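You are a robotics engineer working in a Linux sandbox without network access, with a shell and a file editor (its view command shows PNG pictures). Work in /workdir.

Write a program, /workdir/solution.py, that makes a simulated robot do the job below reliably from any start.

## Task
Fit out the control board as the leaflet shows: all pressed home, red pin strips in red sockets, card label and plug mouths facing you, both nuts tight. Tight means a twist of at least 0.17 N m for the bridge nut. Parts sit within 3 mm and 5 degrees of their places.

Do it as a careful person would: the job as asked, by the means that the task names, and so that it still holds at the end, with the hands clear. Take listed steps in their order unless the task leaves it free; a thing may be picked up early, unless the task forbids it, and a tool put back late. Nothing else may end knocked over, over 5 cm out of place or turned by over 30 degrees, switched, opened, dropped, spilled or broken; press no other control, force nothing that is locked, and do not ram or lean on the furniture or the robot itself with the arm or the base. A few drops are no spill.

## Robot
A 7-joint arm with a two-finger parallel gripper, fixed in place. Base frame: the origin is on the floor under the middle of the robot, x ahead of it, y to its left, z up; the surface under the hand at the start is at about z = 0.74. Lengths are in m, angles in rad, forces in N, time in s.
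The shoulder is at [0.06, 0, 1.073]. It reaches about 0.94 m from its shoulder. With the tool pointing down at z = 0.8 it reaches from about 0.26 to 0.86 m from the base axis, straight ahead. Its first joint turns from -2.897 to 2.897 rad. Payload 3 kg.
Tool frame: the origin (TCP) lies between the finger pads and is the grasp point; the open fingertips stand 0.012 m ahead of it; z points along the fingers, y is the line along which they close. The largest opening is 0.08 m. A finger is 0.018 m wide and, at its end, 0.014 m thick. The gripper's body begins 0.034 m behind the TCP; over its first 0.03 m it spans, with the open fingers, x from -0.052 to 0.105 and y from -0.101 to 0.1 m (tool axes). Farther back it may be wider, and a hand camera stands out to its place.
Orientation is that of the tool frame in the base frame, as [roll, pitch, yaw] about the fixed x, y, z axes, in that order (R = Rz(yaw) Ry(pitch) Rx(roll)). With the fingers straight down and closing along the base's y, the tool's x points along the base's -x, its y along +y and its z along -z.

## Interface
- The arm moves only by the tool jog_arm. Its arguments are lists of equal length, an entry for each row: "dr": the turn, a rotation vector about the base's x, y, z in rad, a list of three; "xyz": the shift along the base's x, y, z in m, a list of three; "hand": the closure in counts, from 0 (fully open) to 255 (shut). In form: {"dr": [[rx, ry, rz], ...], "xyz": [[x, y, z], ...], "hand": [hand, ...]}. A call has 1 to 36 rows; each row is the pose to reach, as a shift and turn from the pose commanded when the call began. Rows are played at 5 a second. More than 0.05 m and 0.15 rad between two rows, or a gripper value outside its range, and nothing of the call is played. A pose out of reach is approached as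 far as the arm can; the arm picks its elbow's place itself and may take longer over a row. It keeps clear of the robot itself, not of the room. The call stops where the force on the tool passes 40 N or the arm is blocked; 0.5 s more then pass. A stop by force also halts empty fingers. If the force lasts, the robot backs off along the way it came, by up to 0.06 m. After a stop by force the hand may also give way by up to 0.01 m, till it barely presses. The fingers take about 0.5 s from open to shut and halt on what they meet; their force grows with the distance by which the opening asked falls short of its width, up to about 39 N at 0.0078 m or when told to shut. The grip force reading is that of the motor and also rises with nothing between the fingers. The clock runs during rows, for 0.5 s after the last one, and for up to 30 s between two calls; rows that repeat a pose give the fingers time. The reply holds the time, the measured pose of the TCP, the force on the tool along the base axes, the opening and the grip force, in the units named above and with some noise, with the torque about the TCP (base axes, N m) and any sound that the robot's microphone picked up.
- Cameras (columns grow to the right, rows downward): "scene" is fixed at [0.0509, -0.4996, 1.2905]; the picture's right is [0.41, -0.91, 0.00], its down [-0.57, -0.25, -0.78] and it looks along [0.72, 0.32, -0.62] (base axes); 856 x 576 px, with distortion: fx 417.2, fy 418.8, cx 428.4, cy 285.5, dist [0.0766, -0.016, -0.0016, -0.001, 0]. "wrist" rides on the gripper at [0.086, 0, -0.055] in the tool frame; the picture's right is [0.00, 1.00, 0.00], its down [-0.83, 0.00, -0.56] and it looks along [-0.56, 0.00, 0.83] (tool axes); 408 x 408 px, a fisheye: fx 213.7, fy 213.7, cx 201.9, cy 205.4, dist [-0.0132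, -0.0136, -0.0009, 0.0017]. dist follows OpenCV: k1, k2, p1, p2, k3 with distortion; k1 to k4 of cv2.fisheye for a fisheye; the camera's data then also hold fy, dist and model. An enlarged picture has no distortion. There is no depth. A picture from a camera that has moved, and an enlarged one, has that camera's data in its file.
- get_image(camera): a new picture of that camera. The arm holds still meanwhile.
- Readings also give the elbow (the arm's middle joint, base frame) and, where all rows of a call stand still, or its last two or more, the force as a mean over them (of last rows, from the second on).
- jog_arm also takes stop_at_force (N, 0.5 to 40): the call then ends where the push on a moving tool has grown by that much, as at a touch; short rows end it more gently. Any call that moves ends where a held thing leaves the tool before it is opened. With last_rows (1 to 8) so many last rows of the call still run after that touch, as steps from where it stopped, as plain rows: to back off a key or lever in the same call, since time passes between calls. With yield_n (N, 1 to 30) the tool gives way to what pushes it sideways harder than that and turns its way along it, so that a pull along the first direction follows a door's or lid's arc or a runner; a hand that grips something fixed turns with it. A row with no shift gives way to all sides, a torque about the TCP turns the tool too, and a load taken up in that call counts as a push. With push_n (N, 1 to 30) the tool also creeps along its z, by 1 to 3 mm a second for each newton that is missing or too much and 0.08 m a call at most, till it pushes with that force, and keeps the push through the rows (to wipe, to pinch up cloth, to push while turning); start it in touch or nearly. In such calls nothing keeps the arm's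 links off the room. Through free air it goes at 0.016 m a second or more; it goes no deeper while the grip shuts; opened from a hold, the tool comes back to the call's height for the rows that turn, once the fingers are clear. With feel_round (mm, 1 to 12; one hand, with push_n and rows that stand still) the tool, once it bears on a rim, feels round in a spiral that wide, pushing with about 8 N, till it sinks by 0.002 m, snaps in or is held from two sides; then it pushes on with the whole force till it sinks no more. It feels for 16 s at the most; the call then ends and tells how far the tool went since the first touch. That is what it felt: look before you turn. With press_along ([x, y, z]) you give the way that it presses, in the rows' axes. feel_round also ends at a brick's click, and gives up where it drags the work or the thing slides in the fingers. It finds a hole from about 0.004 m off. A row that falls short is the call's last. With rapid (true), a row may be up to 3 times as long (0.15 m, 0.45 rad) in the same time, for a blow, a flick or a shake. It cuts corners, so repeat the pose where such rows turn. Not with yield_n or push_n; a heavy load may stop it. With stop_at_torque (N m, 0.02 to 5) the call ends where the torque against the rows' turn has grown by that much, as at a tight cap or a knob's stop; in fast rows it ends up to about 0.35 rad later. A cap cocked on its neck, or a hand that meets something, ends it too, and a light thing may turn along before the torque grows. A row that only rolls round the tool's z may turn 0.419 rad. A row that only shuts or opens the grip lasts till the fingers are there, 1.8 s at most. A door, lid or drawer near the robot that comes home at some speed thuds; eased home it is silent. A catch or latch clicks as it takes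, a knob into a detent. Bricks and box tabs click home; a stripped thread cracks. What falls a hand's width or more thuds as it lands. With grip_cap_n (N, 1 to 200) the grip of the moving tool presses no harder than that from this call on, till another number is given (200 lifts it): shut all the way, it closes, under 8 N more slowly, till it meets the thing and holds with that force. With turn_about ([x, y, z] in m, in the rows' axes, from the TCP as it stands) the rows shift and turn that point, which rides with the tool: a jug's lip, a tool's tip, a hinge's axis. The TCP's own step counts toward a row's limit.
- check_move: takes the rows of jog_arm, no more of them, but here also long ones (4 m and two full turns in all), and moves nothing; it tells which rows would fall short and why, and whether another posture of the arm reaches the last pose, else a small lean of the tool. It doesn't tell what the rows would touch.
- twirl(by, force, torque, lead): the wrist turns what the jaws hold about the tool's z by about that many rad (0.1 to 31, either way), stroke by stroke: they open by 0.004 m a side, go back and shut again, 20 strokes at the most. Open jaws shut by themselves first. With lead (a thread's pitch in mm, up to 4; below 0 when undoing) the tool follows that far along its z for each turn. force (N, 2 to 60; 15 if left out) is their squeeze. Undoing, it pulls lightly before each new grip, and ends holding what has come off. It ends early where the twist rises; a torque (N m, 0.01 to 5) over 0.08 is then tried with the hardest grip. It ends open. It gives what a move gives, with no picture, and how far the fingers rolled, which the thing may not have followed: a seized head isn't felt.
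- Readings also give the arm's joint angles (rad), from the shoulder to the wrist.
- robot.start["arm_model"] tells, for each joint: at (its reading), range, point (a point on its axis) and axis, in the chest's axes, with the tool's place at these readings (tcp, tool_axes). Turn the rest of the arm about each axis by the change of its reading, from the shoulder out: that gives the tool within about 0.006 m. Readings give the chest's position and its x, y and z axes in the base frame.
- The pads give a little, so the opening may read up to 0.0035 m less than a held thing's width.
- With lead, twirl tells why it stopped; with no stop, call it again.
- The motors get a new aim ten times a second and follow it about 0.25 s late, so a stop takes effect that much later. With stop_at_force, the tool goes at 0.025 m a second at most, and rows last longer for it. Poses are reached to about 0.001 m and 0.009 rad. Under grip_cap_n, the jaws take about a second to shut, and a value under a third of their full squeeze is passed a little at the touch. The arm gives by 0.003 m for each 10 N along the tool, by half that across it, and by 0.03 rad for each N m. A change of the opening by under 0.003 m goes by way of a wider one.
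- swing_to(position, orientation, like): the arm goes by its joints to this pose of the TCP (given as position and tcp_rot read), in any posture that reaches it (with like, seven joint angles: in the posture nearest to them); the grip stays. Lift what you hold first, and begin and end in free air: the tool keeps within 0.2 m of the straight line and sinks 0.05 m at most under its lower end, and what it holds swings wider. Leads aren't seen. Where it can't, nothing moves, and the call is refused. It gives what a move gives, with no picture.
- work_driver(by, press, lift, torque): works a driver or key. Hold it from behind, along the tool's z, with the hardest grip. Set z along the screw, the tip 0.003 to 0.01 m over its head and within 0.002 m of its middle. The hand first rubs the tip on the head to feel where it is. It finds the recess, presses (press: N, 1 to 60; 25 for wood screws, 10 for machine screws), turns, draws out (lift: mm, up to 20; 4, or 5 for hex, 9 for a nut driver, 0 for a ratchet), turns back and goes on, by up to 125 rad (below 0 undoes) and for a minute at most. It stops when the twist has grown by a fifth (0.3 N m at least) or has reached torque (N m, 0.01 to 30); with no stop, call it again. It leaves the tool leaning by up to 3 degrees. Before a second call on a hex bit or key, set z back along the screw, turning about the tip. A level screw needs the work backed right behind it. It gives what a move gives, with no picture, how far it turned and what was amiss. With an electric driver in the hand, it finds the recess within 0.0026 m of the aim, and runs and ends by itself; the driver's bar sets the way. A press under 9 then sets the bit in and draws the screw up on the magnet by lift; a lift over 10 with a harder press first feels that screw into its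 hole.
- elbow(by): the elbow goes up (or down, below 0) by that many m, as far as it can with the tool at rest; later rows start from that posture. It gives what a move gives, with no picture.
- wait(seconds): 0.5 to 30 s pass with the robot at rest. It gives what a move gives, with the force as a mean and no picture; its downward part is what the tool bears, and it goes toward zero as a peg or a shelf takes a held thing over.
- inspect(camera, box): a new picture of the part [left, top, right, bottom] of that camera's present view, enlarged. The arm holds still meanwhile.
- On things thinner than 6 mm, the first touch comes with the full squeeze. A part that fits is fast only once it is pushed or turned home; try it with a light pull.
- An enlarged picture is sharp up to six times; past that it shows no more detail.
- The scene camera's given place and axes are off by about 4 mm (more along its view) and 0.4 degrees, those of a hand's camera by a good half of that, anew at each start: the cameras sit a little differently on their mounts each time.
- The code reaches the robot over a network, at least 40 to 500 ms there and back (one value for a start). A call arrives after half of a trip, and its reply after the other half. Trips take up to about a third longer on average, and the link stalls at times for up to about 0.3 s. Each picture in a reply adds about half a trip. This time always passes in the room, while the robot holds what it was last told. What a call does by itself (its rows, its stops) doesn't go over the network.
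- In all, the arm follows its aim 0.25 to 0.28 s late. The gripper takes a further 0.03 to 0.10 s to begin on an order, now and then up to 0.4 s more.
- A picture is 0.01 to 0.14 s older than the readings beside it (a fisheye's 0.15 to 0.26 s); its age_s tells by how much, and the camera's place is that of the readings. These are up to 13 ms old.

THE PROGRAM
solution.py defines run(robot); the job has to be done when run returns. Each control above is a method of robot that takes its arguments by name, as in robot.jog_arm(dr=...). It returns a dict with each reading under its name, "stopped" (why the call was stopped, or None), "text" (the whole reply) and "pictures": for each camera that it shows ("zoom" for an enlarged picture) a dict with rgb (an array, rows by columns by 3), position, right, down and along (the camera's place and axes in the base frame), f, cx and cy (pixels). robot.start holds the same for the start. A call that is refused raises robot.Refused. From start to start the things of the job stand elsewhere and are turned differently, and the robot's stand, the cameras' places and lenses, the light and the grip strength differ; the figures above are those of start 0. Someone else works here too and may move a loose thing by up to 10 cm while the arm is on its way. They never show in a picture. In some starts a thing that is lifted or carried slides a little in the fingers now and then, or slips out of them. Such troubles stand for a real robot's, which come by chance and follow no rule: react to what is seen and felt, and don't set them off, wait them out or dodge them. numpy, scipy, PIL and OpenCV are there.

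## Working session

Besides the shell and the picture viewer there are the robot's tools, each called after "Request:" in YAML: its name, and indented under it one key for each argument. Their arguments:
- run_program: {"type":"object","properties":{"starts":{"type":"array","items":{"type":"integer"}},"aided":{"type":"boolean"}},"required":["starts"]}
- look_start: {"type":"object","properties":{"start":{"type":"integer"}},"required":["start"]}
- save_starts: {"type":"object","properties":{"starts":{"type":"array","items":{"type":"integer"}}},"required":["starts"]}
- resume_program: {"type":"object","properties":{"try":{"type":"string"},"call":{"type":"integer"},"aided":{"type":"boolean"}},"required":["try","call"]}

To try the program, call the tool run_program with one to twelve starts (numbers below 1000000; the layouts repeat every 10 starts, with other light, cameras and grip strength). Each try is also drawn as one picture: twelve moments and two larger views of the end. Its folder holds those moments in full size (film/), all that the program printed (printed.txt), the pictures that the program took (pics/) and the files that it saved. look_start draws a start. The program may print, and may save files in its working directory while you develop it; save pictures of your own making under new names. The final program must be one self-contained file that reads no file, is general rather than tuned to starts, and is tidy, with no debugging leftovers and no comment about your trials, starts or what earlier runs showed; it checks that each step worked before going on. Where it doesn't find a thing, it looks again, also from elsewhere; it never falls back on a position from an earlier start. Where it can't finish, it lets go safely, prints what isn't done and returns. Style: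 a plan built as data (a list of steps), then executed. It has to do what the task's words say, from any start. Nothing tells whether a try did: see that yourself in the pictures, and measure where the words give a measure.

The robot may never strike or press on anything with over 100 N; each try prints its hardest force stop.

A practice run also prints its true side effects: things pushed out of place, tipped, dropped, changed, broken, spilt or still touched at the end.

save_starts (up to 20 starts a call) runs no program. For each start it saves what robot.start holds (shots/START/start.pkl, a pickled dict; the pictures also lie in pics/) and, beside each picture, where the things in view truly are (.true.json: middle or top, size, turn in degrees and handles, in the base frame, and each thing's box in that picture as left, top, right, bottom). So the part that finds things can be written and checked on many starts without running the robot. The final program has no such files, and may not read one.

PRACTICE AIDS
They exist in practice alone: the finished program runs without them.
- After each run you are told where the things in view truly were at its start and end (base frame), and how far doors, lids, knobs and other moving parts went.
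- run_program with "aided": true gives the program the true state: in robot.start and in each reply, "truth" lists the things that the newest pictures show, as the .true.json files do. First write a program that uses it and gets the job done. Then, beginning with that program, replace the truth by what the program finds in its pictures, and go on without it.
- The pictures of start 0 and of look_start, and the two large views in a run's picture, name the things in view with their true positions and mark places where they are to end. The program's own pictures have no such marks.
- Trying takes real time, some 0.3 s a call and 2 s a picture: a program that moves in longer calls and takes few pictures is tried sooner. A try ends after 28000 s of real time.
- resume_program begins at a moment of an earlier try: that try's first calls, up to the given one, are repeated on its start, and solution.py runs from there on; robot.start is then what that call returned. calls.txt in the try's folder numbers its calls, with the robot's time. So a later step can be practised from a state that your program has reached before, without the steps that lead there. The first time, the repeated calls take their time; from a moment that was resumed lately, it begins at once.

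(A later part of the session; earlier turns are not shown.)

```bash
cd /workdir && cat src/30_view.py
```

```text
# ---------------------------------------------------------------- pictures

WOOD_TINT = np.array([0.21, -0.38])
LOG_LEVELS = np.log(np.arange(256, dtype=np.float32) + 25)


def sample(image, at):
    at = np.asarray(at, np.float32)
    return cv2.remap(image, at[..., 0], at[..., 1], cv2.INTER_LINEAR, borderMode=cv2.BORDER_REPLICATE)


def tints(rgb):
    """Log ratios of red and blue to green."""
    level = np.log(rgb.astype(np.float32) + 6)
    return level[..., [0, 2]] - level[..., 1:2]


def colour_maps(rgb, cast, usual):
    """How well each pixel agrees with each of the COLOURS, from 0 to 255; usual is the picture's brightness."""
    a, b = np.moveaxis(tints(rgb) - cast.astype(np.float32), -1, 0)
    hue, strength = np.degrees(np.arctan2(b, a)), np.hypot(a, b)
    light = rgb.max(-1).astype(np.float32) / np.float32(usual)

    def hued(start, end, least):
        return ramp((end - start) / 2 - np.abs(wrapped(hue - (start + end) / 2)), -5, 5) * ramp(strength, least - 0.1, least + 0.1)

    plain = ramp(strength, 0.32, 0.2)
    maps = dict(
        blue=hued(88, 172, 0.3), purple=hued(22, 82, 0.35), red=hued(-32, 22, 0.5), green=hued(190, 252, 0.3),
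        yellow=hued(-100, -60, 0.8) * ramp(a, 0.7, 0.55), orange=hued(-70, -35, 0.85) * ramp(a, 0.5, 0.62),
        black=ramp(light, 0.55, 0.3) * ramp(strength, 0.9, 0.6),
        white=ramp(strength, 0.4, 0.28) * ramp(light, 0.3, 0.5) * (0.55 + 0.45 * ramp(light, 1.0, 1.3)),
        grey=plain * ramp(light, 0.25, 0.4), metal=(0.4 + 0.6 * plain) * ramp(strength, 1.0, 0.7) * ramp(light, 0.15, 0.35),
        wood=hued(-76, -46, 0.26) * ramp(strength, 0.95, 0.75) * ramp(light, 0.25, 0.4), any=np.full_like(a, 0.5))
    return np.stack([maps[name] * 255 for name in COLOURS], -1).astype(np.uint8)


def camera_pose(picture):
    axes = np.stack([picture[k] for k in ("right", "down", "along")], 1)
    return pose(Rotation.from_matrix(axes).as_matrix(), picture["position"])


class Camera:
    """The wrist camera: what is given about it, and what has been learnt."""

    def __init__(self, picture, tool):
        self.mount, self.size = inverse(tool) @ camera_pose(picture), np.array(picture["rgb"].shape[1::-1])
        self.lens = np.array([[picture["f"], 0, picture["cx"]], [0, picture["fy"], picture["cy"]], [0, 0, 1]])
        self.dist = np.array(picture["dist"], float)
        self.error = np.zeros(7)    # of its mounting: turn, shift, and share of the focal length
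        self.cast = np.zeros(2)

    def box(self, tool, point, radius):
        """The part of the fisheye picture that holds a ball."""
        local = apply(inverse(tool @ self.mount), point)
        centre = cv2.fisheye.distortPoints((local[:2] / local[2]).reshape(1, 1, 2), self.lens, self.dist).ravel()
        half = np.clip(self.lens[0, 0] * radius / norm(local), 30, 150)
        centre = np.clip(centre, half, self.size - half - 1)
        return [*(centre - half).tolist(), *(centre + half).tolist()]

    def undistorted(self, picture, f=200, size=560):
        pinhole = np.array([[f, 0, size / 2], [0, f, size / 2], [0, 0, 1]])
        maps = cv2.fisheye.initUndistortRectifyMap(self.lens, self.dist, np.eye(3), pinhole, (size, size), cv2.CV_32FC1)
        return dict(picture, rgb=cv2.remap(picture["rgb"], *maps, cv2.INTER_LINEAR), f=f, cx=size / 2, cy=size / 2)


class View:
    """An undistorted picture with its camera's pose and the hand that stood in front of it."""

    def __init__(self, picture, camera, opening):
        self.rgb, self.camera, self.given_f = np.ascontiguousarray(picture["rgb"]), camera, picture["f"]
        self.given, self.centre = camera_pose(picture), np.array([picture["cx"], picture["cy"]])
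        self.usual = max(np.median(self.rgb.max(-1)), 70)
        self.tool, self.hand = self.given @ inverse(camera.mount), hand_screen(opening)
        self.correct()

    def correct(self):
        error = self.camera.error
        self.frame, self.f = self.given @ pose(rotmat(error[:3]), error[3:6]), self.given_f * (1 + error[6])
        self.eye = self.frame[:3, 3]

    @property
    @lru_cache(24)
    def soft(self):
        return cv2.GaussianBlur(cv2.LUT(self.rgb, LOG_LEVELS), (0, 0), 0.8)

    def colours(self, points):
        u, v = np.round(self.pixels(points)).astype(int).T
        return colour_maps(self.rgb[v, u], self.camera.cast, self.usual)

    def pixels(self, points):
        q = (points - self.eye) @ self.frame[:3, :3]
        return q[..., :2] / np.maximum(q[..., 2:], 1e-3) * self.f + self.centre

    def rays(self, pixels):
        flat = (np.asarray(pixels, float) - self.centre) / self.f
        return unit(np.concatenate([flat, np.ones_like(flat[..., :1])], -1) @ self.frame[:3, :3].T)

    def on_plane(self, pixels, z):
        ray = self.rays(pixels)
        return self.eye + ray * ((z - self.eye[2]) / np.minimum(ray[..., 2:], -1e-3))

    def scale(self, point):
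        """Pixels to the metre at that point."""
        return self.f / max((point - self.eye) @ self.frame[:3, 2], 0.01)

    def inside(self, points, border=3):
        uv = self.pixels(points)
        return ((uv > border) & (uv < np.array(self.rgb.shape[1::-1]) - 1 - border)).all(-1)

    def shows(self, points, screens=()):
        """Which points are in the picture and behind neither the hand nor the screens (pose, lo, hi)."""
        seen = self.inside(points)
        for T, lo, hi in [(self.tool, *self.hand), *screens]:
            back = inverse(T)
            seen[seen] = ~blocked(apply(back, points[seen]), apply(back, self.eye), lo, hi)
        return seen

    def edge_offsets(self, uv, normal, spread):
        """How far along its normal the nearest clear edge lies from each pixel, and how clear it is."""
        t = np.linspace(-2.5 * spread, 2.5 * spread, 21)
        at = (uv[:, None] + t[:, None] * normal[:, None]).astype(np.float32)
        half = max(0.6, spread / 6) * normal[:, None].astype(np.float32)
        step = norm(sample(self.soft, at + half) - sample(self.soft, at - half))
        top = step.max(1, keepdims=True)
        weight = (step / (top + 1e-6)) ** 2 * step / (step + 0.15) * np.exp(-0.5 * (t / spread) ** 2)
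        offset = weight @ t / (weight.sum(1) + 1e-9)
        return 1.3 * offset, top[:, 0] ** 2 / (top[:, 0] ** 2 + 0.06 ** 2)

    def edge_match(self, uv, normal, slack):
        """From 0 to 1: whether an edge that runs the right way passes within slack of each pixel."""
        at = uv[:, None] + np.linspace(-slack, slack, 5)[:, None] * normal[:, None]
        steps = [norm(sample(self.soft, at + d[:, None]) - sample(self.soft, at - d[:, None]))
                 for d in (normal, normal[:, ::-1] * [-1, 1])]
        clear = np.maximum(steps[0] - 1.5 * steps[1], 0).max(1)
        return clear ** 2 / (clear ** 2 + 0.05 ** 2)


def hand_screen(opening):
    """The boxes of the hand that can hide something from its camera, a little enlarged."""
    boxes = [(PALM.lo, PALM.hi + 2 * MM)]
    for solid, side in itertools.product(FINGER, SIDES):
        ends = (np.array([solid.lo - 0.5 * MM, solid.hi + MM]) + [0, opening / 2, 0]) * [1, side, 1]
        boxes.append((ends.min(0), ends.max(0)))
    return tuple(np.array(boxes).transpose(1, 0, 2))


# ---------------------------------------------------------------- fitting shapes to pictures

ROUGH = np.array([1.8, 1.6, 1.4, 1.2, 1.0, 0.8, 0.6, 0.45]) * MM
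FINE = np.array([0.6, 0.45, 0.35, 0.25, 0.2, 0.15]) * MM
FREE = np.array([0.3, 0.3, 0.3, 0.01, 0.01, 0.01])
UPRIGHT = np.array([1e-6, 1e-6, 0.3, 0.01, 0.01, 0.01])
ON_TABLE = np.array([1e-6, 1e-6, 0.3, 0.02, 0.02, 1e-7])


def outline(shape, T, view, screens=()):
    """Visible edge samples: world points, pixels, picture normals, pixels moved per metre, and worth."""
    index, local, worth = shape.edges_seen(apply(inverse(T), view.eye), view.inside(apply(T, shape.edge)))
    points = apply(T, local)
    seen = view.shows(points, screens)
    index, points = index[seen], points[seen]
    uv = view.pixels(points)
    along = unit(view.pixels(points + 1e-4 * shape.tangent[index] @ T[:3, :3].T) - uv)
    normal = along[:, ::-1] * [-1, 1]
    depth = (points - view.eye) @ view.frame[:3, 2]
    lean = -(normal * (uv - view.centre)).sum(1) / view.f
    rate = np.c_[normal, lean] @ view.frame[:3, :3].T * (view.f / depth)[:, None]
    return points, uv, normal, rate, worth[seen]


def edge_terms(shape, T, view, spread, screens=()):
    """Linearised edge errors: points, pixels per metre, offsets in pixels and robust weights."""
    points, uv, normal, rate, worth = outline(shape, T, view, screens)
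    if not len(points):
        return points, rate, np.zeros(0), np.zeros(0)
    spread = max(1.2, spread * view.scale(points.mean(0)))
    offset, clear = view.edge_offsets(uv, normal, spread)
    return points, rate, offset, worth * clear / (1 + (offset / (1.2 * spread)) ** 2)


def stepped(T, about, step):
    return shifted(turned(T, rotmat(step[:3]), about), step[3:6])


def fit(shape, T, views, spreads, give=FREE, axes=np.eye(3), screens=(), anchor=None):
    """Move a shape onto the edges in the views. Springs tie it to the anchor: give is their play in turn and shift."""
    anchor = T if anchor is None else anchor
    frame = np.kron(np.eye(2), axes)
    spring = frame @ np.diag(1 / np.asarray(give) ** 2) @ frame.T
    for spread in spreads:
        middle = apply(T, shape.middle)
        stretch = np.r_[rotvec(T[:3, :3] @ anchor[:3, :3].T), middle - apply(anchor, shape.middle)]
        normal, pull = spring.copy(), -spring @ stretch
        for view in views:
            points, rate, offset, weight = edge_terms(shape, T, view, spread, screens)
            J = np.c_[np.cross(points - middle, rate), rate]
            normal, pull = normal + J.T @ (J * weight[:, None]), pull + J.T @ (weight * offset)
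        T = stepped(T, middle, np.linalg.solve(normal, pull))
    return T


def fit_camera(camera, shape, T, views, spreads):
    """Fit the camera's mounting errors along with the place of a shape that stands on the table."""
    spring = np.diag(1 / np.r_[ON_TABLE, [0.003] * 3, [0.002] * 3, 0.003] ** 2)
    for spread in spreads:
        middle = apply(T, shape.middle)
        normal, pull = spring.copy(), -spring @ np.r_[np.zeros(6), camera.error]
        for view in views:
            points, rate, offset, weight = edge_terms(shape, T, view, spread)
            q, a = (points - view.eye) @ view.frame[:3, :3], rate @ view.frame[:3, :3]
            J = np.c_[np.cross(points - middle, rate), rate, -np.cross(q, a), -a, (a * q)[:, :2].sum(1)]
            normal, pull = normal + J.T @ (J * weight[:, None]), pull + J.T @ (weight * offset)
        step = np.linalg.solve(normal, pull)
        T, camera.error = stepped(T, middle, step[:6]), camera.error + step[6:]
        for view in views:
            view.correct()
    return T


EDGE_PAR, AREA_WORTH = 0.45, 0.5


@dataclass
class Match:
    """How well a shape at a pose agrees with some views."""
    T: np.ndarray
    score: float    # grows with all that it explains, in mm of edge
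    edges: float    # share of its edges that were found
    colour: float   # share of its faces that have the right colour
    length: float   # mm of edge that were in view
    views: int
    lead: float = np.inf    # of its score over that of the pose turned back to front

    @property
    def fair(self):
        return self.edges > 0.45 and self.colour > 0.4 and self.score > 12 * self.views

    @property
    def good(self):
        return self.fair and self.edges > 0.75 and self.length > 60 and self.lead > 20


def match(shape, T, views, screens=()):
    length = found = area = right = 1e-9
    for view in views:
        points, uv, normal, _, worth = outline(shape, T, view, screens)
        if not len(points):
            continue
        worth = worth * shape.step / MM
        length += worth.sum()
        found += worth @ view.edge_match(uv, normal, max(0.7, 0.25 * MM * view.scale(points.mean(0))))
        skin = apply(T, shape.skin)
        telling = view.inside(skin) & (shape.skin_colour != COLOURS.index("any"))
        index, size = shape.skin_seen(apply(inverse(T), view.eye), telling)
        seen = view.shows(skin[index], screens)
        index, size = index[seen], size[seen] / MM ** 2
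        area += size.sum()
        right += size @ view.colours(skin[index])[np.arange(len(index)), shape.skin_colour[index]] / 255
    score = found - EDGE_PAR * length + AREA_WORTH * (right - area / 2)
    return Match(T, score, found / length, right / area, length, len(views))


# ---------------------------------------------------------------- searching for a part in any attitude

CELL, SPAN, SHIFT, BINS, SPINS = 1.2 * MM, 19, 9, 8, 30
SIDE = 2 * SPAN + 1
SHIFTS = np.array([s for s in itertools.product(range(-SHIFT, SHIFT + 1), repeat=2) if sum(s) % 2 == 0 and np.hypot(*s) < SHIFT + 1])


def sphere(n):
    z, angle = 1 - (2 * np.arange(n) + 1) / n, np.arange(n) * np.pi * (3 - np.sqrt(5))
    return np.c_[np.sqrt(1 - z * z) * np.cos(angle), np.sqrt(1 - z * z) * np.sin(angle), z]


def facing(along):
    """Camera axes (right, down, along) that look along a direction."""
    right = unit(np.cross(along, UP if abs(along[2]) < 0.99 else np.array([1.0, 0, 0])))
    return np.c_[right, np.cross(along, right), along]


LOOKS = np.array([facing(d) for d in sphere(220)])
ATTITUDES = np.array([look @ turn("z", 360 * k / SPINS) for look in LOOKS for k in range(SPINS)])


def nearest_attitude(frames):
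    look = (frames[:, :, 2] @ LOOKS[:, :, 2].T).argmax(1)
    spin = np.arctan2((frames[:, :, 0] * LOOKS[look, :, 1]).sum(1), (frames[:, :, 0] * LOOKS[look, :, 0]).sum(1))
    return look * SPINS + np.round(spin * SPINS / (2 * np.pi)).astype(int) % SPINS


def thinned(weight, n):
    """Indices of n samples drawn evenly by weight, and the weight that each then stands for."""
    return np.searchsorted(np.cumsum(weight), (np.arange(n) + 0.5) / n * weight.sum()), weight.sum() / n


class Sketches:
    """A shape's edges and colours from all ATTITUDES, as rows of a matrix over the cells of a Patch."""

    def __init__(self, shape, edges=56, faces=40):
        cells, weights = [], []
        for k, look in enumerate(LOOKS):
            eye, frames = shape.middle - 0.25 * look[:, 2], ATTITUDES[k * SPINS:(k + 1) * SPINS, :, :2]
            index, points, worth = shape.edges_seen(eye)
            pick, length = thinned(worth * shape.step / MM, edges)
            tangent = shape.tangent[index[pick]] @ frames
            channel = np.round(np.arctan2(tangent[..., 0], -tangent[..., 1]) * BINS / np.pi).astype(int) % BINS
            index, area = shape.skin_seen(eye)
            spot, area = thinned(area / MM ** 2, faces)
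            channel = np.c_[channel, np.tile(BINS + shape.skin_colour[index[spot]], (SPINS, 1))]
            at = (np.r_[points[pick], shape.skin[index[spot]]] - shape.middle) @ frames / CELL
            at = np.clip(np.round(at).astype(int), -SPAN, SPAN) + SPAN
            cells.append((channel * SIDE + at[..., 1]) * SIDE + at[..., 0])
            weights.append(np.tile(np.r_[np.full(edges, length), np.full(faces, AREA_WORTH * area)], SPINS))
        cells = np.vstack(cells).astype(np.int32)
        self.matrix = sparse.csr_matrix(
            (np.concatenate(weights).astype(np.float32), cells.ravel(), np.arange(len(cells) + 1) * cells.shape[1]),
            shape=(len(cells), (BINS + len(COLOURS)) * SIDE * SIDE))


class Patch:
    """The surroundings of a point in a view: what each cell says for an edge of each direction, and for each colour."""

    def __init__(self, view, point):
        self.eye, self.point, self.axes = view.eye, point, facing(unit(point - view.eye))
        n = SIDE + 2 * SHIFT

        def spots(per_cell):
            t = (np.arange(n * per_cell) - (n * per_cell - 1) / 2) * CELL / per_cell
            return point + np.stack(np.meshgrid(t, t), -1) @ self.axes[:, :2].T

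        def shrunk(image, per_cell):
            return cv2.resize(image, (n * per_cell, n * per_cell), interpolation=cv2.INTER_AREA)

        rgb = shrunk(sample(view.rgb, view.pixels(spots(6))), 3)
        level = cv2.GaussianBlur(np.log(rgb.astype(np.float32) + 25), (0, 0), 0.7)
        gy, gx = np.gradient(level, axis=(0, 1))
        maps = []
        for angle in np.arange(BINS) * np.pi / BINS:
            c, s = np.float32(np.cos(angle)), np.float32(np.sin(angle))
            clear = np.maximum(norm(c * gx + s * gy) - norm(c * gy - s * gx), 0)
            clear = cv2.dilate(clear ** 2 / (clear ** 2 + 0.035 ** 2), np.ones((3, 3)))
            maps.append(shrunk(cv2.GaussianBlur(clear, (0, 0), 1.2), 1) - 0.35)
        colours = colour_maps(rgb, view.camera.cast, view.usual)
        maps += [shrunk(colours[..., k].astype(np.float32), 1) / 255 - 0.5 for k in range(len(COLOURS))]
        maps = np.array(maps) * view.shows(spots(1).reshape(-1, 3)).reshape(n, n)
        self.colours = maps[BINS:]
        windows = np.lib.stride_tricks.sliding_window_view(maps, (2 * SHIFT + 1,) * 2, axis=(1, 2))
        self.windows = np.ascontiguousarray(windows[..., SHIFTS[:, 1] + SHIFT, SHIFTS[:, 0] + SHIFT]).reshape(-1, len(SHIFTS))

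    def area(self, colour):
        """The mm squared that have a colour, near the middle."""
        return (self.colours[COLOURS.index(colour), 14:-14, 14:-14] > 0.1).sum() * (CELL / MM) ** 2

    def rate(self, sketches):
        """Each sketch's best score, and the ray on which the shape's middle then lies."""
        scores = sketches.matrix @ self.windows
        at = self.point + SHIFTS[scores.argmax(1)] * CELL @ self.axes[:, :2].T
        return scores.max(1), unit(at - self.eye)


def alike(kind, A, B, degrees):
    """Whether two attitudes of a kind differ by less than that, front and back being taken as the same."""
    if kind.round:
        return degrees_between(A[:3, 2], B[:3, 2]) < degrees
    return min(degrees_apart(A, B), degrees_apart(A, B[:3, :3] * [-1, -1, 1])) < degrees


def guesses(kind, patches, floor, count):
    """A kind's likeliest upright pose and a few others, with their scores; floor is the height that it may rest on."""
    rated = [patch.rate(kind.sketches) for patch in patches]
    turns = patches[0].axes @ ATTITUDES.transpose(0, 2, 1)
    picks = [nearest_attitude(turns.transpose(0, 2, 1) @ patch.axes) for patch in patches]
    total = sum(scores[pick] + 15 * (turns[:, 2, 2] > 0.97) for (scores, _), pick in zip(rated, picks))
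    found, upright = [], np.argmax(total - 1e3 * (turns[:, 2, 2] < 0.97))
    for k in [upright, *np.argsort(-total)[:400]]:
        R = least_turn(turns[k, :, 2], UP) @ turns[k] if k == upright else turns[k]
        if any(alike(kind, R, T, 22) for T, _ in found):
            continue
        height = floor - ((kind.shape.corners - kind.shape.middle) @ R[2]).min()
        normal, pull = 0.05 * np.outer(UP, UP), 0.05 * height * UP
        for patch, (_, rays), pick in zip(patches, rated, picks):
            across = np.eye(3) - np.outer(rays[pick[k]], rays[pick[k]])
            normal, pull = normal + across, pull + across @ patch.eye
        found.append((pose(R, np.linalg.solve(normal, pull) - R @ kind.shape.middle), total[k]))
        if len(found) > count:
            break
    return found


def reversed_pose(T):
    return T @ pose(turn("z", 180))


def polished(shape, T, views, screens, give=FREE):
    for _ in range(4):
        before, T = T, fit(shape, T, views, np.r_[ROUGH[4:], FINE], give, screens=screens)
        if norm(apply(T, shape.corners) - apply(before, shape.corners)).max() < 0.25 * MM:
            break
    return T


def best_match(kind, starts, views, screens, bonus=lambda T: 0):
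    """Refine each starting pose and keep the one that explains the views best, the right way round."""
    def either_way(T):
        poses = (T, reversed_pose(T)) if kind.handed else (T,)
        best, *others = sorted((match(kind.shape, P, views, screens) for P in poses), key=lambda m: -m.score)
        best.lead = best.score - others[0].score if others else np.inf
        best.score += bonus(T)
        return best

    rough = sorted((either_way(fit(kind.shape, T, views, ROUGH, screens=screens)) for T in starts),
                   key=lambda m: -m.score)
    close = [m for m in rough[:2] if m.score > 0.6 * rough[0].score > 0 and m.edges > 0.3]
    best = max([either_way(polished(kind.shape, m.T, views, screens)) for m in close] or rough, key=lambda m: m.score)
    if close and best.T[2, 2] > 0.96:
        level = turned(best.T, least_turn(best.T[:3, 2], UP), apply(best.T, kind.shape.middle))
        best = max(best, either_way(polished(kind.shape, level, views, screens, UPRIGHT)), key=lambda m: m.score)
    return best
```

```bash
cd /workdir && cat src/40_survey.py src/45_world.py
```

```text
# ---------------------------------------------------------------- making sense of survey pictures

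PLAN_CELL, PLAN_CORNER, PLAN_SIZE = 3 * MM, np.array([0.15, -0.84]), (330, 560)


def colour_cast(views):
    """The light's and the camera's tint, judged by the wooden table that fills most of the pictures."""
    tint = np.vstack([tints(view.rgb[::8, ::8]).reshape(-1, 2) for view in views])
    warmth = tint[:, 0] - tint[:, 1]
    return np.median(tint[(warmth > 0.3) & (warmth < 1.1)], axis=0) - WOOD_TINT


def colour_plan(views, height):
    """The colour maps of the table from above, each cell from the view that sees it finest."""
    cells = np.stack(np.meshgrid(*map(np.arange, PLAN_SIZE), indexing="ij"), -1) * PLAN_CELL + PLAN_CORNER
    points = np.c_[cells.reshape(-1, 2), np.full(cells[..., 0].size, height)]
    plan, finest = np.zeros((len(points), len(COLOURS)), np.uint8), np.zeros(len(points))
    for view in views:
        index = np.flatnonzero(view.shows(points))
        detail = view.f / norm(points[index] - view.eye)
        index, detail = index[detail > finest[index]], detail[detail > finest[index]]
        plan[index], finest[index] = view.colours(points[index]), detail
    return {name: plan[:, k].reshape(PLAN_SIZE) / np.float32(255) for k, name in enumerate(COLOURS)}


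def plan_cells(points):
    return np.round((np.asarray(points)[..., :2] - PLAN_CORNER) / PLAN_CELL).astype(np.int32)[..., ::-1]


def table_outline(plan):
    wood = cv2.morphologyEx((plan["wood"] > 0.6).astype(np.uint8), cv2.MORPH_OPEN, np.ones((9, 9)))
    contours = cv2.findContours(wood, cv2.RETR_EXTERNAL, cv2.CHAIN_APPROX_SIMPLE)[0]
    corners = cv2.boxPoints(cv2.minAreaRect(max(contours, key=cv2.contourArea)))
    return corners[:, ::-1] * PLAN_CELL + PLAN_CORNER


def rectangle(x0, x1, y0, y1):
    return np.array([[x0, y0, 0], [x1, y0, 0], [x1, y1, 0], [x0, y1, 0]]) * MM


def best_rectangle(mask, inner, outer, yaws):
    """The level pose at which the mask best fills the inner rectangle and leaves the rest of the outer one."""
    half = int(norm(outer).max() / PLAN_CELL) + 2
    best = (-1, None)
    for yaw in yaws:
        areas = np.zeros((2, 2 * half + 1, 2 * half + 1), np.float32)
        for area, corners in zip(areas, (inner, outer)):
            cells = (corners @ turn("z", yaw).T)[:, 1::-1] / PLAN_CELL + half
            cv2.fillConvexPoly(area, np.round(cells * 16).astype(np.int32), 1, shift=4)
        around = areas[1] - areas[0]
        kernel = areas[0] / areas[0].sum() - 0.5 * around / around.sum()
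        scores = cv2.filter2D(mask.astype(np.float32), -1, kernel, borderType=cv2.BORDER_CONSTANT)
        cell = np.unravel_index(scores.argmax(), scores.shape)
        if scores[cell] > best[0]:
            best = scores[cell], pose(turn("z", yaw), (*(np.array(cell) * PLAN_CELL + PLAN_CORNER), 0))
    return best


def find_fixtures(views, tiles, level):
    """The table's outline, and the board, trays and leaflet (None for one that isn't found)."""
    plan = colour_plan(views + tiles, level + 10 * MM)
    table = table_outline(plan)
    free = cv2.fillConvexPoly(np.zeros(PLAN_SIZE, np.float32), plan_cells(table), 1)

    def place(mask, wide, deep, yaws, kinds, quarters):
        inner = rectangle(-wide / 2, wide / 2, -deep / 2, deep / 2)
        outer = rectangle(-wide / 2 - 15, wide / 2 + 15, -deep / 2 - 15, deep / 2 + 15)
        score, T = best_rectangle(mask * free, inner, outer, yaws)
        if score < 0.4:
            return None
        cv2.fillConvexPoly(free, plan_cells(apply(T, outer)), 0)
        T = shifted(T, level * UP)
        near = [view for view in tiles if view.inside(apply(T, inner * [[[0]], [[0.8]]]).reshape(-1, 3)).any()]
        trials = [(match(kind.shape, fit(kind.shape, T @ pose(turn("z", 90 * k)), near, 2 * ROUGH[::2], ON_TABLE), near), kind)
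                  for kind in kinds for k in quarters]
        best, kind = max(trials, key=lambda trial: trial[0].edges + trial[0].colour)
        return Thing(kind, fit(kind.shape, best.T, near, ROUGH, ON_TABLE))

    found = {BOARD: place(plan["green"], 230, 135, range(0, 180, 2), [BOARD], (0, 2))}
    trays = [DRIVER_TRAY, FITTINGS_TRAY]
    for _ in range(2):
        thing = place(plan["grey"], 250, 250, range(0, 90, 2), trays, range(4))
        if thing:
            found[thing.kind] = thing
            trays.remove(thing.kind)
    found.update(dict.fromkeys(trays))
    paper = np.maximum(plan["white"], plan["grey"]) * free
    score, T = best_rectangle(paper, rectangle(-205, 205, 0, 15), rectangle(-245, 245, -18, 15), range(-130, -49, 2))
    T = shifted(T, (level + 7 * MM) * UP) @ pose(turn("x", -LEAFLET_LEAN))
    T = fit(LEAFLET.shape, T, views + tiles, np.r_[4 * ROUGH, ROUGH[3:]], ON_TABLE)
    found[LEAFLET] = Thing(LEAFLET, T) if score > 0.4 else None
    return table, found


def foot_of(leaflet, level):
    T = leaflet.T @ pose(turn("x", LEAFLET_LEAN))
    return Thing(LEAFLET_FOOT, pose(T[:3, :3], (*T[:2, 3], level)))


def find_bridge(views, things, level):
    """The bridge's pose from its orange plate, which may lie aslant on something."""
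    plan = colour_plan(views, level + 14 * MM)
    mask = plan["orange"].copy()
    for thing in things:
        if thing.kind is LEAFLET:
            cv2.fillConvexPoly(mask, plan_cells(apply(foot_of(thing, level).T, rectangle(-300, 300, 0, 600))), 0)
    mask = np.maximum(mask, plan["black"] * cv2.dilate(cv2.erode(mask, np.ones((3, 3))), np.ones((17, 17))))
    score, T = best_rectangle(mask, rectangle(-116, 116, -22, 22), rectangle(-131, 131, -37, 37), range(0, 180, 2))
    if score < 0.4:
        return None
    T = shifted(T, (level + 11 * MM) * UP)
    near = [view for view in views if view.inside(apply(T, BRIDGE.shape.corners)).any()]
    starts = [fit(BRIDGE.shape, T @ pose(turn("x", roll)), near, 2.5 * ROUGH[::2]) for roll in (0, -15, 15)]
    return best_match(BRIDGE, starts, near, ())


def silhouette(view, points):
    return cv2.convexHull(np.round(np.clip(view.pixels(points), -4000, 4000)).astype(np.int32))


def strays(view, things, table, level):
    """Places in a view where something shows that none of the known things explains, with its size in mm squared."""
    size, scale = view.rgb.shape[:2], view.scale(view.on_plane(np.array(view.rgb.shape[1::-1]) / 2, level))
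    hues = [COLOURS.index(name) for name in ("blue", "purple", "red", "green", "yellow")]
    known = np.zeros((len(COLOURS), *size), np.uint8)
    busy, covered, circuit = np.zeros((3, *size), np.uint8)
    for thing in things:
        if thing.kind not in (BOARD, DRIVER_TRAY, FITTINGS_TRAY):
            cv2.fillConvexPoly(covered, silhouette(view, apply(thing.T, thing.kind.shape.corners)), 1)
            continue
        cv2.fillConvexPoly(circuit if thing.kind is BOARD else known[-1], silhouette(view, apply(thing.T, thing.kind.solids[0].corners)), 1)
        for solid in thing.kind.solids[1:]:
            for mask in (busy, known[COLOURS.index(solid.colour)]):
                cv2.fillConvexPoly(mask, silhouette(view, apply(thing.T, solid.corners)), 1)

    def kernel(mm):
        return cv2.getStructuringElement(cv2.MORPH_ELLIPSE, (2 * max(1, round(mm * MM * scale / 2)) + 1,) * 2)

    def opened(mask, mm):
        return cv2.morphologyEx(mask.astype(np.uint8), cv2.MORPH_OPEN, kernel(mm))

    light, colours = view.rgb.max(-1), colour_maps(cv2.GaussianBlur(view.rgb, (0, 0), 0.7), view.camera.cast, view.usual)
    pcb = np.median(light[circuit > 0]) if circuit.any() else 0
    odd = np.zeros(size, np.uint8)
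    for k in hues:
        hued = (colours[..., k] > 170) & (cv2.dilate(known[k], kernel(4)) == 0)
        if COLOURS[k] == "green":
            hued &= (cv2.dilate(circuit, kernel(6)) == 0) | (light > 1.7 * pcb)
        odd |= opened(hued, 3)
    busy = cv2.dilate(busy, kernel(7))
    odd |= opened((circuit > 0) & (busy == 0) & (colours[..., COLOURS.index("metal")] > 200) & (light > 1.3 * pcb), 8)
    gy, gx = np.gradient(view.soft, axis=(0, 1))
    edges = (np.sqrt(gx * gx + gy * gy).max(-1) > 0.055) & (busy == 0) & (circuit == 0)
    edges &= cv2.dilate(covered, kernel(7)) == 0
    odd |= opened(cv2.morphologyEx(edges.astype(np.uint8), cv2.MORPH_CLOSE, kernel(14)), 8)
    ground = view.on_plane(np.stack(np.meshgrid(np.arange(0, size[1], 4), np.arange(0, size[0], 4)), -1), level)
    valid = view.shows(ground.reshape(-1, 3)).reshape(ground.shape[:2]) & (inset_in(table, ground) > 12 * MM)
    valid &= view.f / norm(ground - view.eye) > 600
    valid = cv2.erode(cv2.resize(valid.astype(np.uint8), size[::-1], interpolation=cv2.INTER_NEAREST), np.ones((11, 11)))
    odd = cv2.morphologyEx(odd * valid * (cv2.dilate(covered, kernel(5)) == 0), cv2.MORPH_CLOSE, kernel(5))
    places = []
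    for contour in cv2.findContours(odd, cv2.RETR_EXTERNAL, cv2.CHAIN_APPROX_NONE)[0]:
        ground = view.on_plane(contour[:, 0], level + 11 * MM)[:, :2].astype(np.float32)
        (x, y), sides, angle = cv2.minAreaRect(ground)
        area = cv2.contourArea(cv2.convexHull(ground)) / MM ** 2
        if area > 30 and min(sides) > 3 * MM:
            along, length = bearing(angle + 90 * (sides[1] > sides[0])), max(sides)
            places += [(np.array([x, y, level + 11 * MM]) + t * along, area) for t in spaced(-length / 2, length / 2, 26 * MM)]
    return places


def inset_in(corners, points):
    """How far points lie inside a convex outline."""
    inward = unit(np.roll(corners, -1, 0) - corners)[:, ::-1] * [-1, 1]
    inward *= np.sign(inward[0] @ (corners.mean(0) - corners[0]))
    return (points[..., :2] @ inward.T - (corners * inward).sum(1)).min(-1)


# ---------------------------------------------------------------- what stands where

MAP_CORNER, MAP_SIZE, TALL = np.array([0.1, -0.85]), (1050, 1700), 3.0


class Heights:
    """A map, by the mm, of how high things rise; walls and shelves beyond the table count as tall."""

    def __init__(self, table, level, things):
        self.map = np.full(MAP_SIZE, TALL, np.float32)
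        self.map[:int((table[:, 0].min() + 0.1 - MAP_CORNER[0]) / MM)] = level
        middle = table.mean(0)
        cv2.fillConvexPoly(self.map, self.cells(table + 0.02 * unit(middle - table))[:, ::-1], level)
        slabs = [slab for thing in things for slab in self.slabs(thing)]
        for top, corners in sorted(slabs, key=lambda slab: slab[0]):
            cv2.fillConvexPoly(self.map, cv2.convexHull(self.cells(corners, 16)[:, ::-1]), float(top), shift=4)

    @staticmethod
    def slabs(thing):
        """A thing's solids, sliced so that each slice has a nearly level top."""
        doubt = 0 if thing.exact else 2 * MM
        for solid in thing.kind.solids:
            corners, size = solid.corners, solid.hi - solid.lo
            rise = np.abs(thing.T[2, :3])
            axis = np.argmax(np.where(rise < 0.98, size * rise, 0))
            cuts = np.linspace(solid.lo[axis], solid.hi[axis], int(size[axis] * rise[axis] * (rise[axis] < 0.98) / (3 * MM)) + 2)
            for a, b in zip(cuts, cuts[1:]):
                piece = corners.copy()
                piece[:, axis] = np.clip(piece[:, axis], a, b)
                piece = apply(thing.T, piece)
                yield piece[:, 2].max() + doubt, piece + doubt * unit(piece - piece.mean(0))

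    @staticmethod
    def cells(points, fine=1):
        return np.round((points[..., :2] - MAP_CORNER) * (fine / MM)).astype(np.int32)

    def at(self, points, grown=None):
        i, j = np.moveaxis(self.cells(points), -1, 0)
        return (self.map if grown is None else grown)[np.clip(i, 0, MAP_SIZE[0] - 1), np.clip(j, 0, MAP_SIZE[1] - 1)]

    def grown(self, mm):
        return cv2.dilate(self.map, np.ones((2 * mm + 1,) * 2, np.uint8))

    @cached_property
    def near(self):
        return self.grown(1)

    @cached_property
    def wide(self):
        return self.grown(4) + 1.5 * MM

    @cached_property
    def far(self):
        return self.grown(16) + 12 * MM

    def gap(self, points, grown=None):
        """How far the points could all sink before one touches."""
        return (points[..., 2] - self.at(points, grown)).min(-1)


class World:
    def __init__(self):
        self.table, self.level = rectangle(200, 1100, -750, 750)[:, :2], 0.74
        self.fixtures, self.loose, self.fitted = {}, [], []
        self.maps = {}

    @property
    def things(self):
        return [*self.fixtures.values(), *self.fitted, *self.loose]

    def place(self, kind, T, exact=False):
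        """Note where a fixture stands; what has been fitted goes with the board."""
        if kind is BOARD:
            for thing in self.fitted:
                thing.T = T @ inverse(self.fixtures[BOARD].T) @ thing.T
        self.fixtures[kind] = Thing(kind, T, exact)

    def heights(self, *without):
        things = [thing for thing in self.things if thing not in without]
        key = b"".join(thing.T.tobytes() + bytes(int(thing.exact)) for thing in things)
        if key not in self.maps:
            self.maps = dict(list(self.maps.items())[-1:] + [(key, Heights(self.table, self.level, things))])
        return self.maps[key]

    def screens(self, point, *without):
        """The solids of other things that stand near enough to a point to hide some of it."""
        screens = []
        for thing in self.things:
            lo, hi = thing.kind.shape.core
            local = apply(inverse(thing.T), point)
            near = norm(np.maximum(np.maximum(lo - local, local - hi), 0)) < (0.3 if thing.kind is LEAFLET else 0.06)
            if near.any() and thing not in without:
                screens.append((thing.T, lo[near], hi[near]))
        return screens

    def floor(self, point):
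        """The height of the table, tray or board under a point."""
        for thing in self.fixtures.values():
            base, local = thing.kind.solids[0], apply(inverse(thing.T), point)
            if thing.kind is not LEAFLET and (local > base.lo)[:2].all() and (local < base.hi)[:2].all():
                return thing.T[2, 3] + base.hi[2]
        return self.level

    def holders(self, kind):
        """Poses of a kind with its tips at the mouths of its holders, and how deep each holder is."""
        return [(self.fixtures[owner].T @ pose(p=np.array([x, y, top]) * MM), min(top - TRAY_FLOOR, kind.tongue) * MM)
                for owner, (x, y, _, _, top) in kind.holders]

    def identify(self, kinds, point, views, *without):
        """Each plausible kind's best match near a point, the best first."""
        patches, screens = [Patch(view, point) for view in views], self.screens(point, *without)
        floor, heights = self.floor(point), self.heights(*self.loose)
        hued = [kind for kind in kinds if kind not in COLOURLESS
                and max(patch.area(kind.solids[0].colour) for patch in patches) > 12]
        matches = []
        for group in (hued, [kind for kind in kinds if kind in COLOURLESS]):
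            rated = [(kind, guesses(kind, patches, floor, 3)) for kind in group]
            for kind, found in rated:
                held = [shifted(T, -depth * UP) for T, depth in self.holders(kind)]
                starts = [T for T in held if norm(apply(T, kind.shape.middle) - point) < 20 * MM]
                starts += [T for T, score in found if score > 0.55 * max(score for _, found in rated for _, score in found)]
                if starts:
                    matches.append((kind, best_match(kind, starts, views, screens,
                                                     lambda T: len(views) * likelihood(kind, T, heights, floor))))
            if any(m.good and m.colour > 0.7 for _, m in matches):
                break
        return sorted(matches, key=lambda found: -found[1].score * found[1].edges)

    def free_spots(self, *without, avoid=()):
        """Places on the bare table within easy reach, the roomiest first."""
        heights, step = self.heights(*without), 10
        free = (heights.wide[::step, ::step] < self.level + 2 * MM).astype(np.uint8)
        for point in avoid:
            cv2.circle(free, (heights.cells(point)[::-1] // step).tolist(), 3, 0, -1)
        cells = np.stack(np.meshgrid(*map(np.arange, free.shape), indexing="ij"), -1) * step * MM + MAP_CORNER
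        room = np.minimum(cv2.distanceTransform(free, cv2.DIST_L2, 5) * step * MM, 0.13)
        worth = room - 0.25 * np.abs(norm(cells) - 0.5) - 0.05 * np.abs(cells[..., 1])
        worth[(inset_in(self.table, cells) < 0.08) | (room < 0.04) | (norm(cells) > 0.72)] = -1
        while worth.max() > -1:
            spot = cells.reshape(-1, 2)[worth.argmax()]
            worth[norm(cells - spot) < 0.12] = -1
            yield np.r_[spot, self.level]


def likelihood(kind, T, heights, floor):
    """A bonus for standing upright, less what speaks against a pose that floats or is sunk in the ground."""
    points = apply(T, kind.shape.corners)
    floating = heights.gap(apply(T, kind.shape.cloud), heights.near) - 2 * MM
    sunk = floor - points[:, 2].min() - 2 * MM
    return 12 * (T[2, 2] > 0.999) - 15 * np.clip(max(floating, sunk) / MM, 0, 4)


def overlap(a, b):
    """Whether two things would take up much the same room."""
    for one, other in ((a, b), (b, a)):
        local = apply(inverse(other.T) @ one.T, one.kind.shape.skin)
        corners = other.kind.shape.corners
        if ((local > corners.min(0)) & (local < corners.max(0))).all(1).mean() > 0.2:
            return True
    return False
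```

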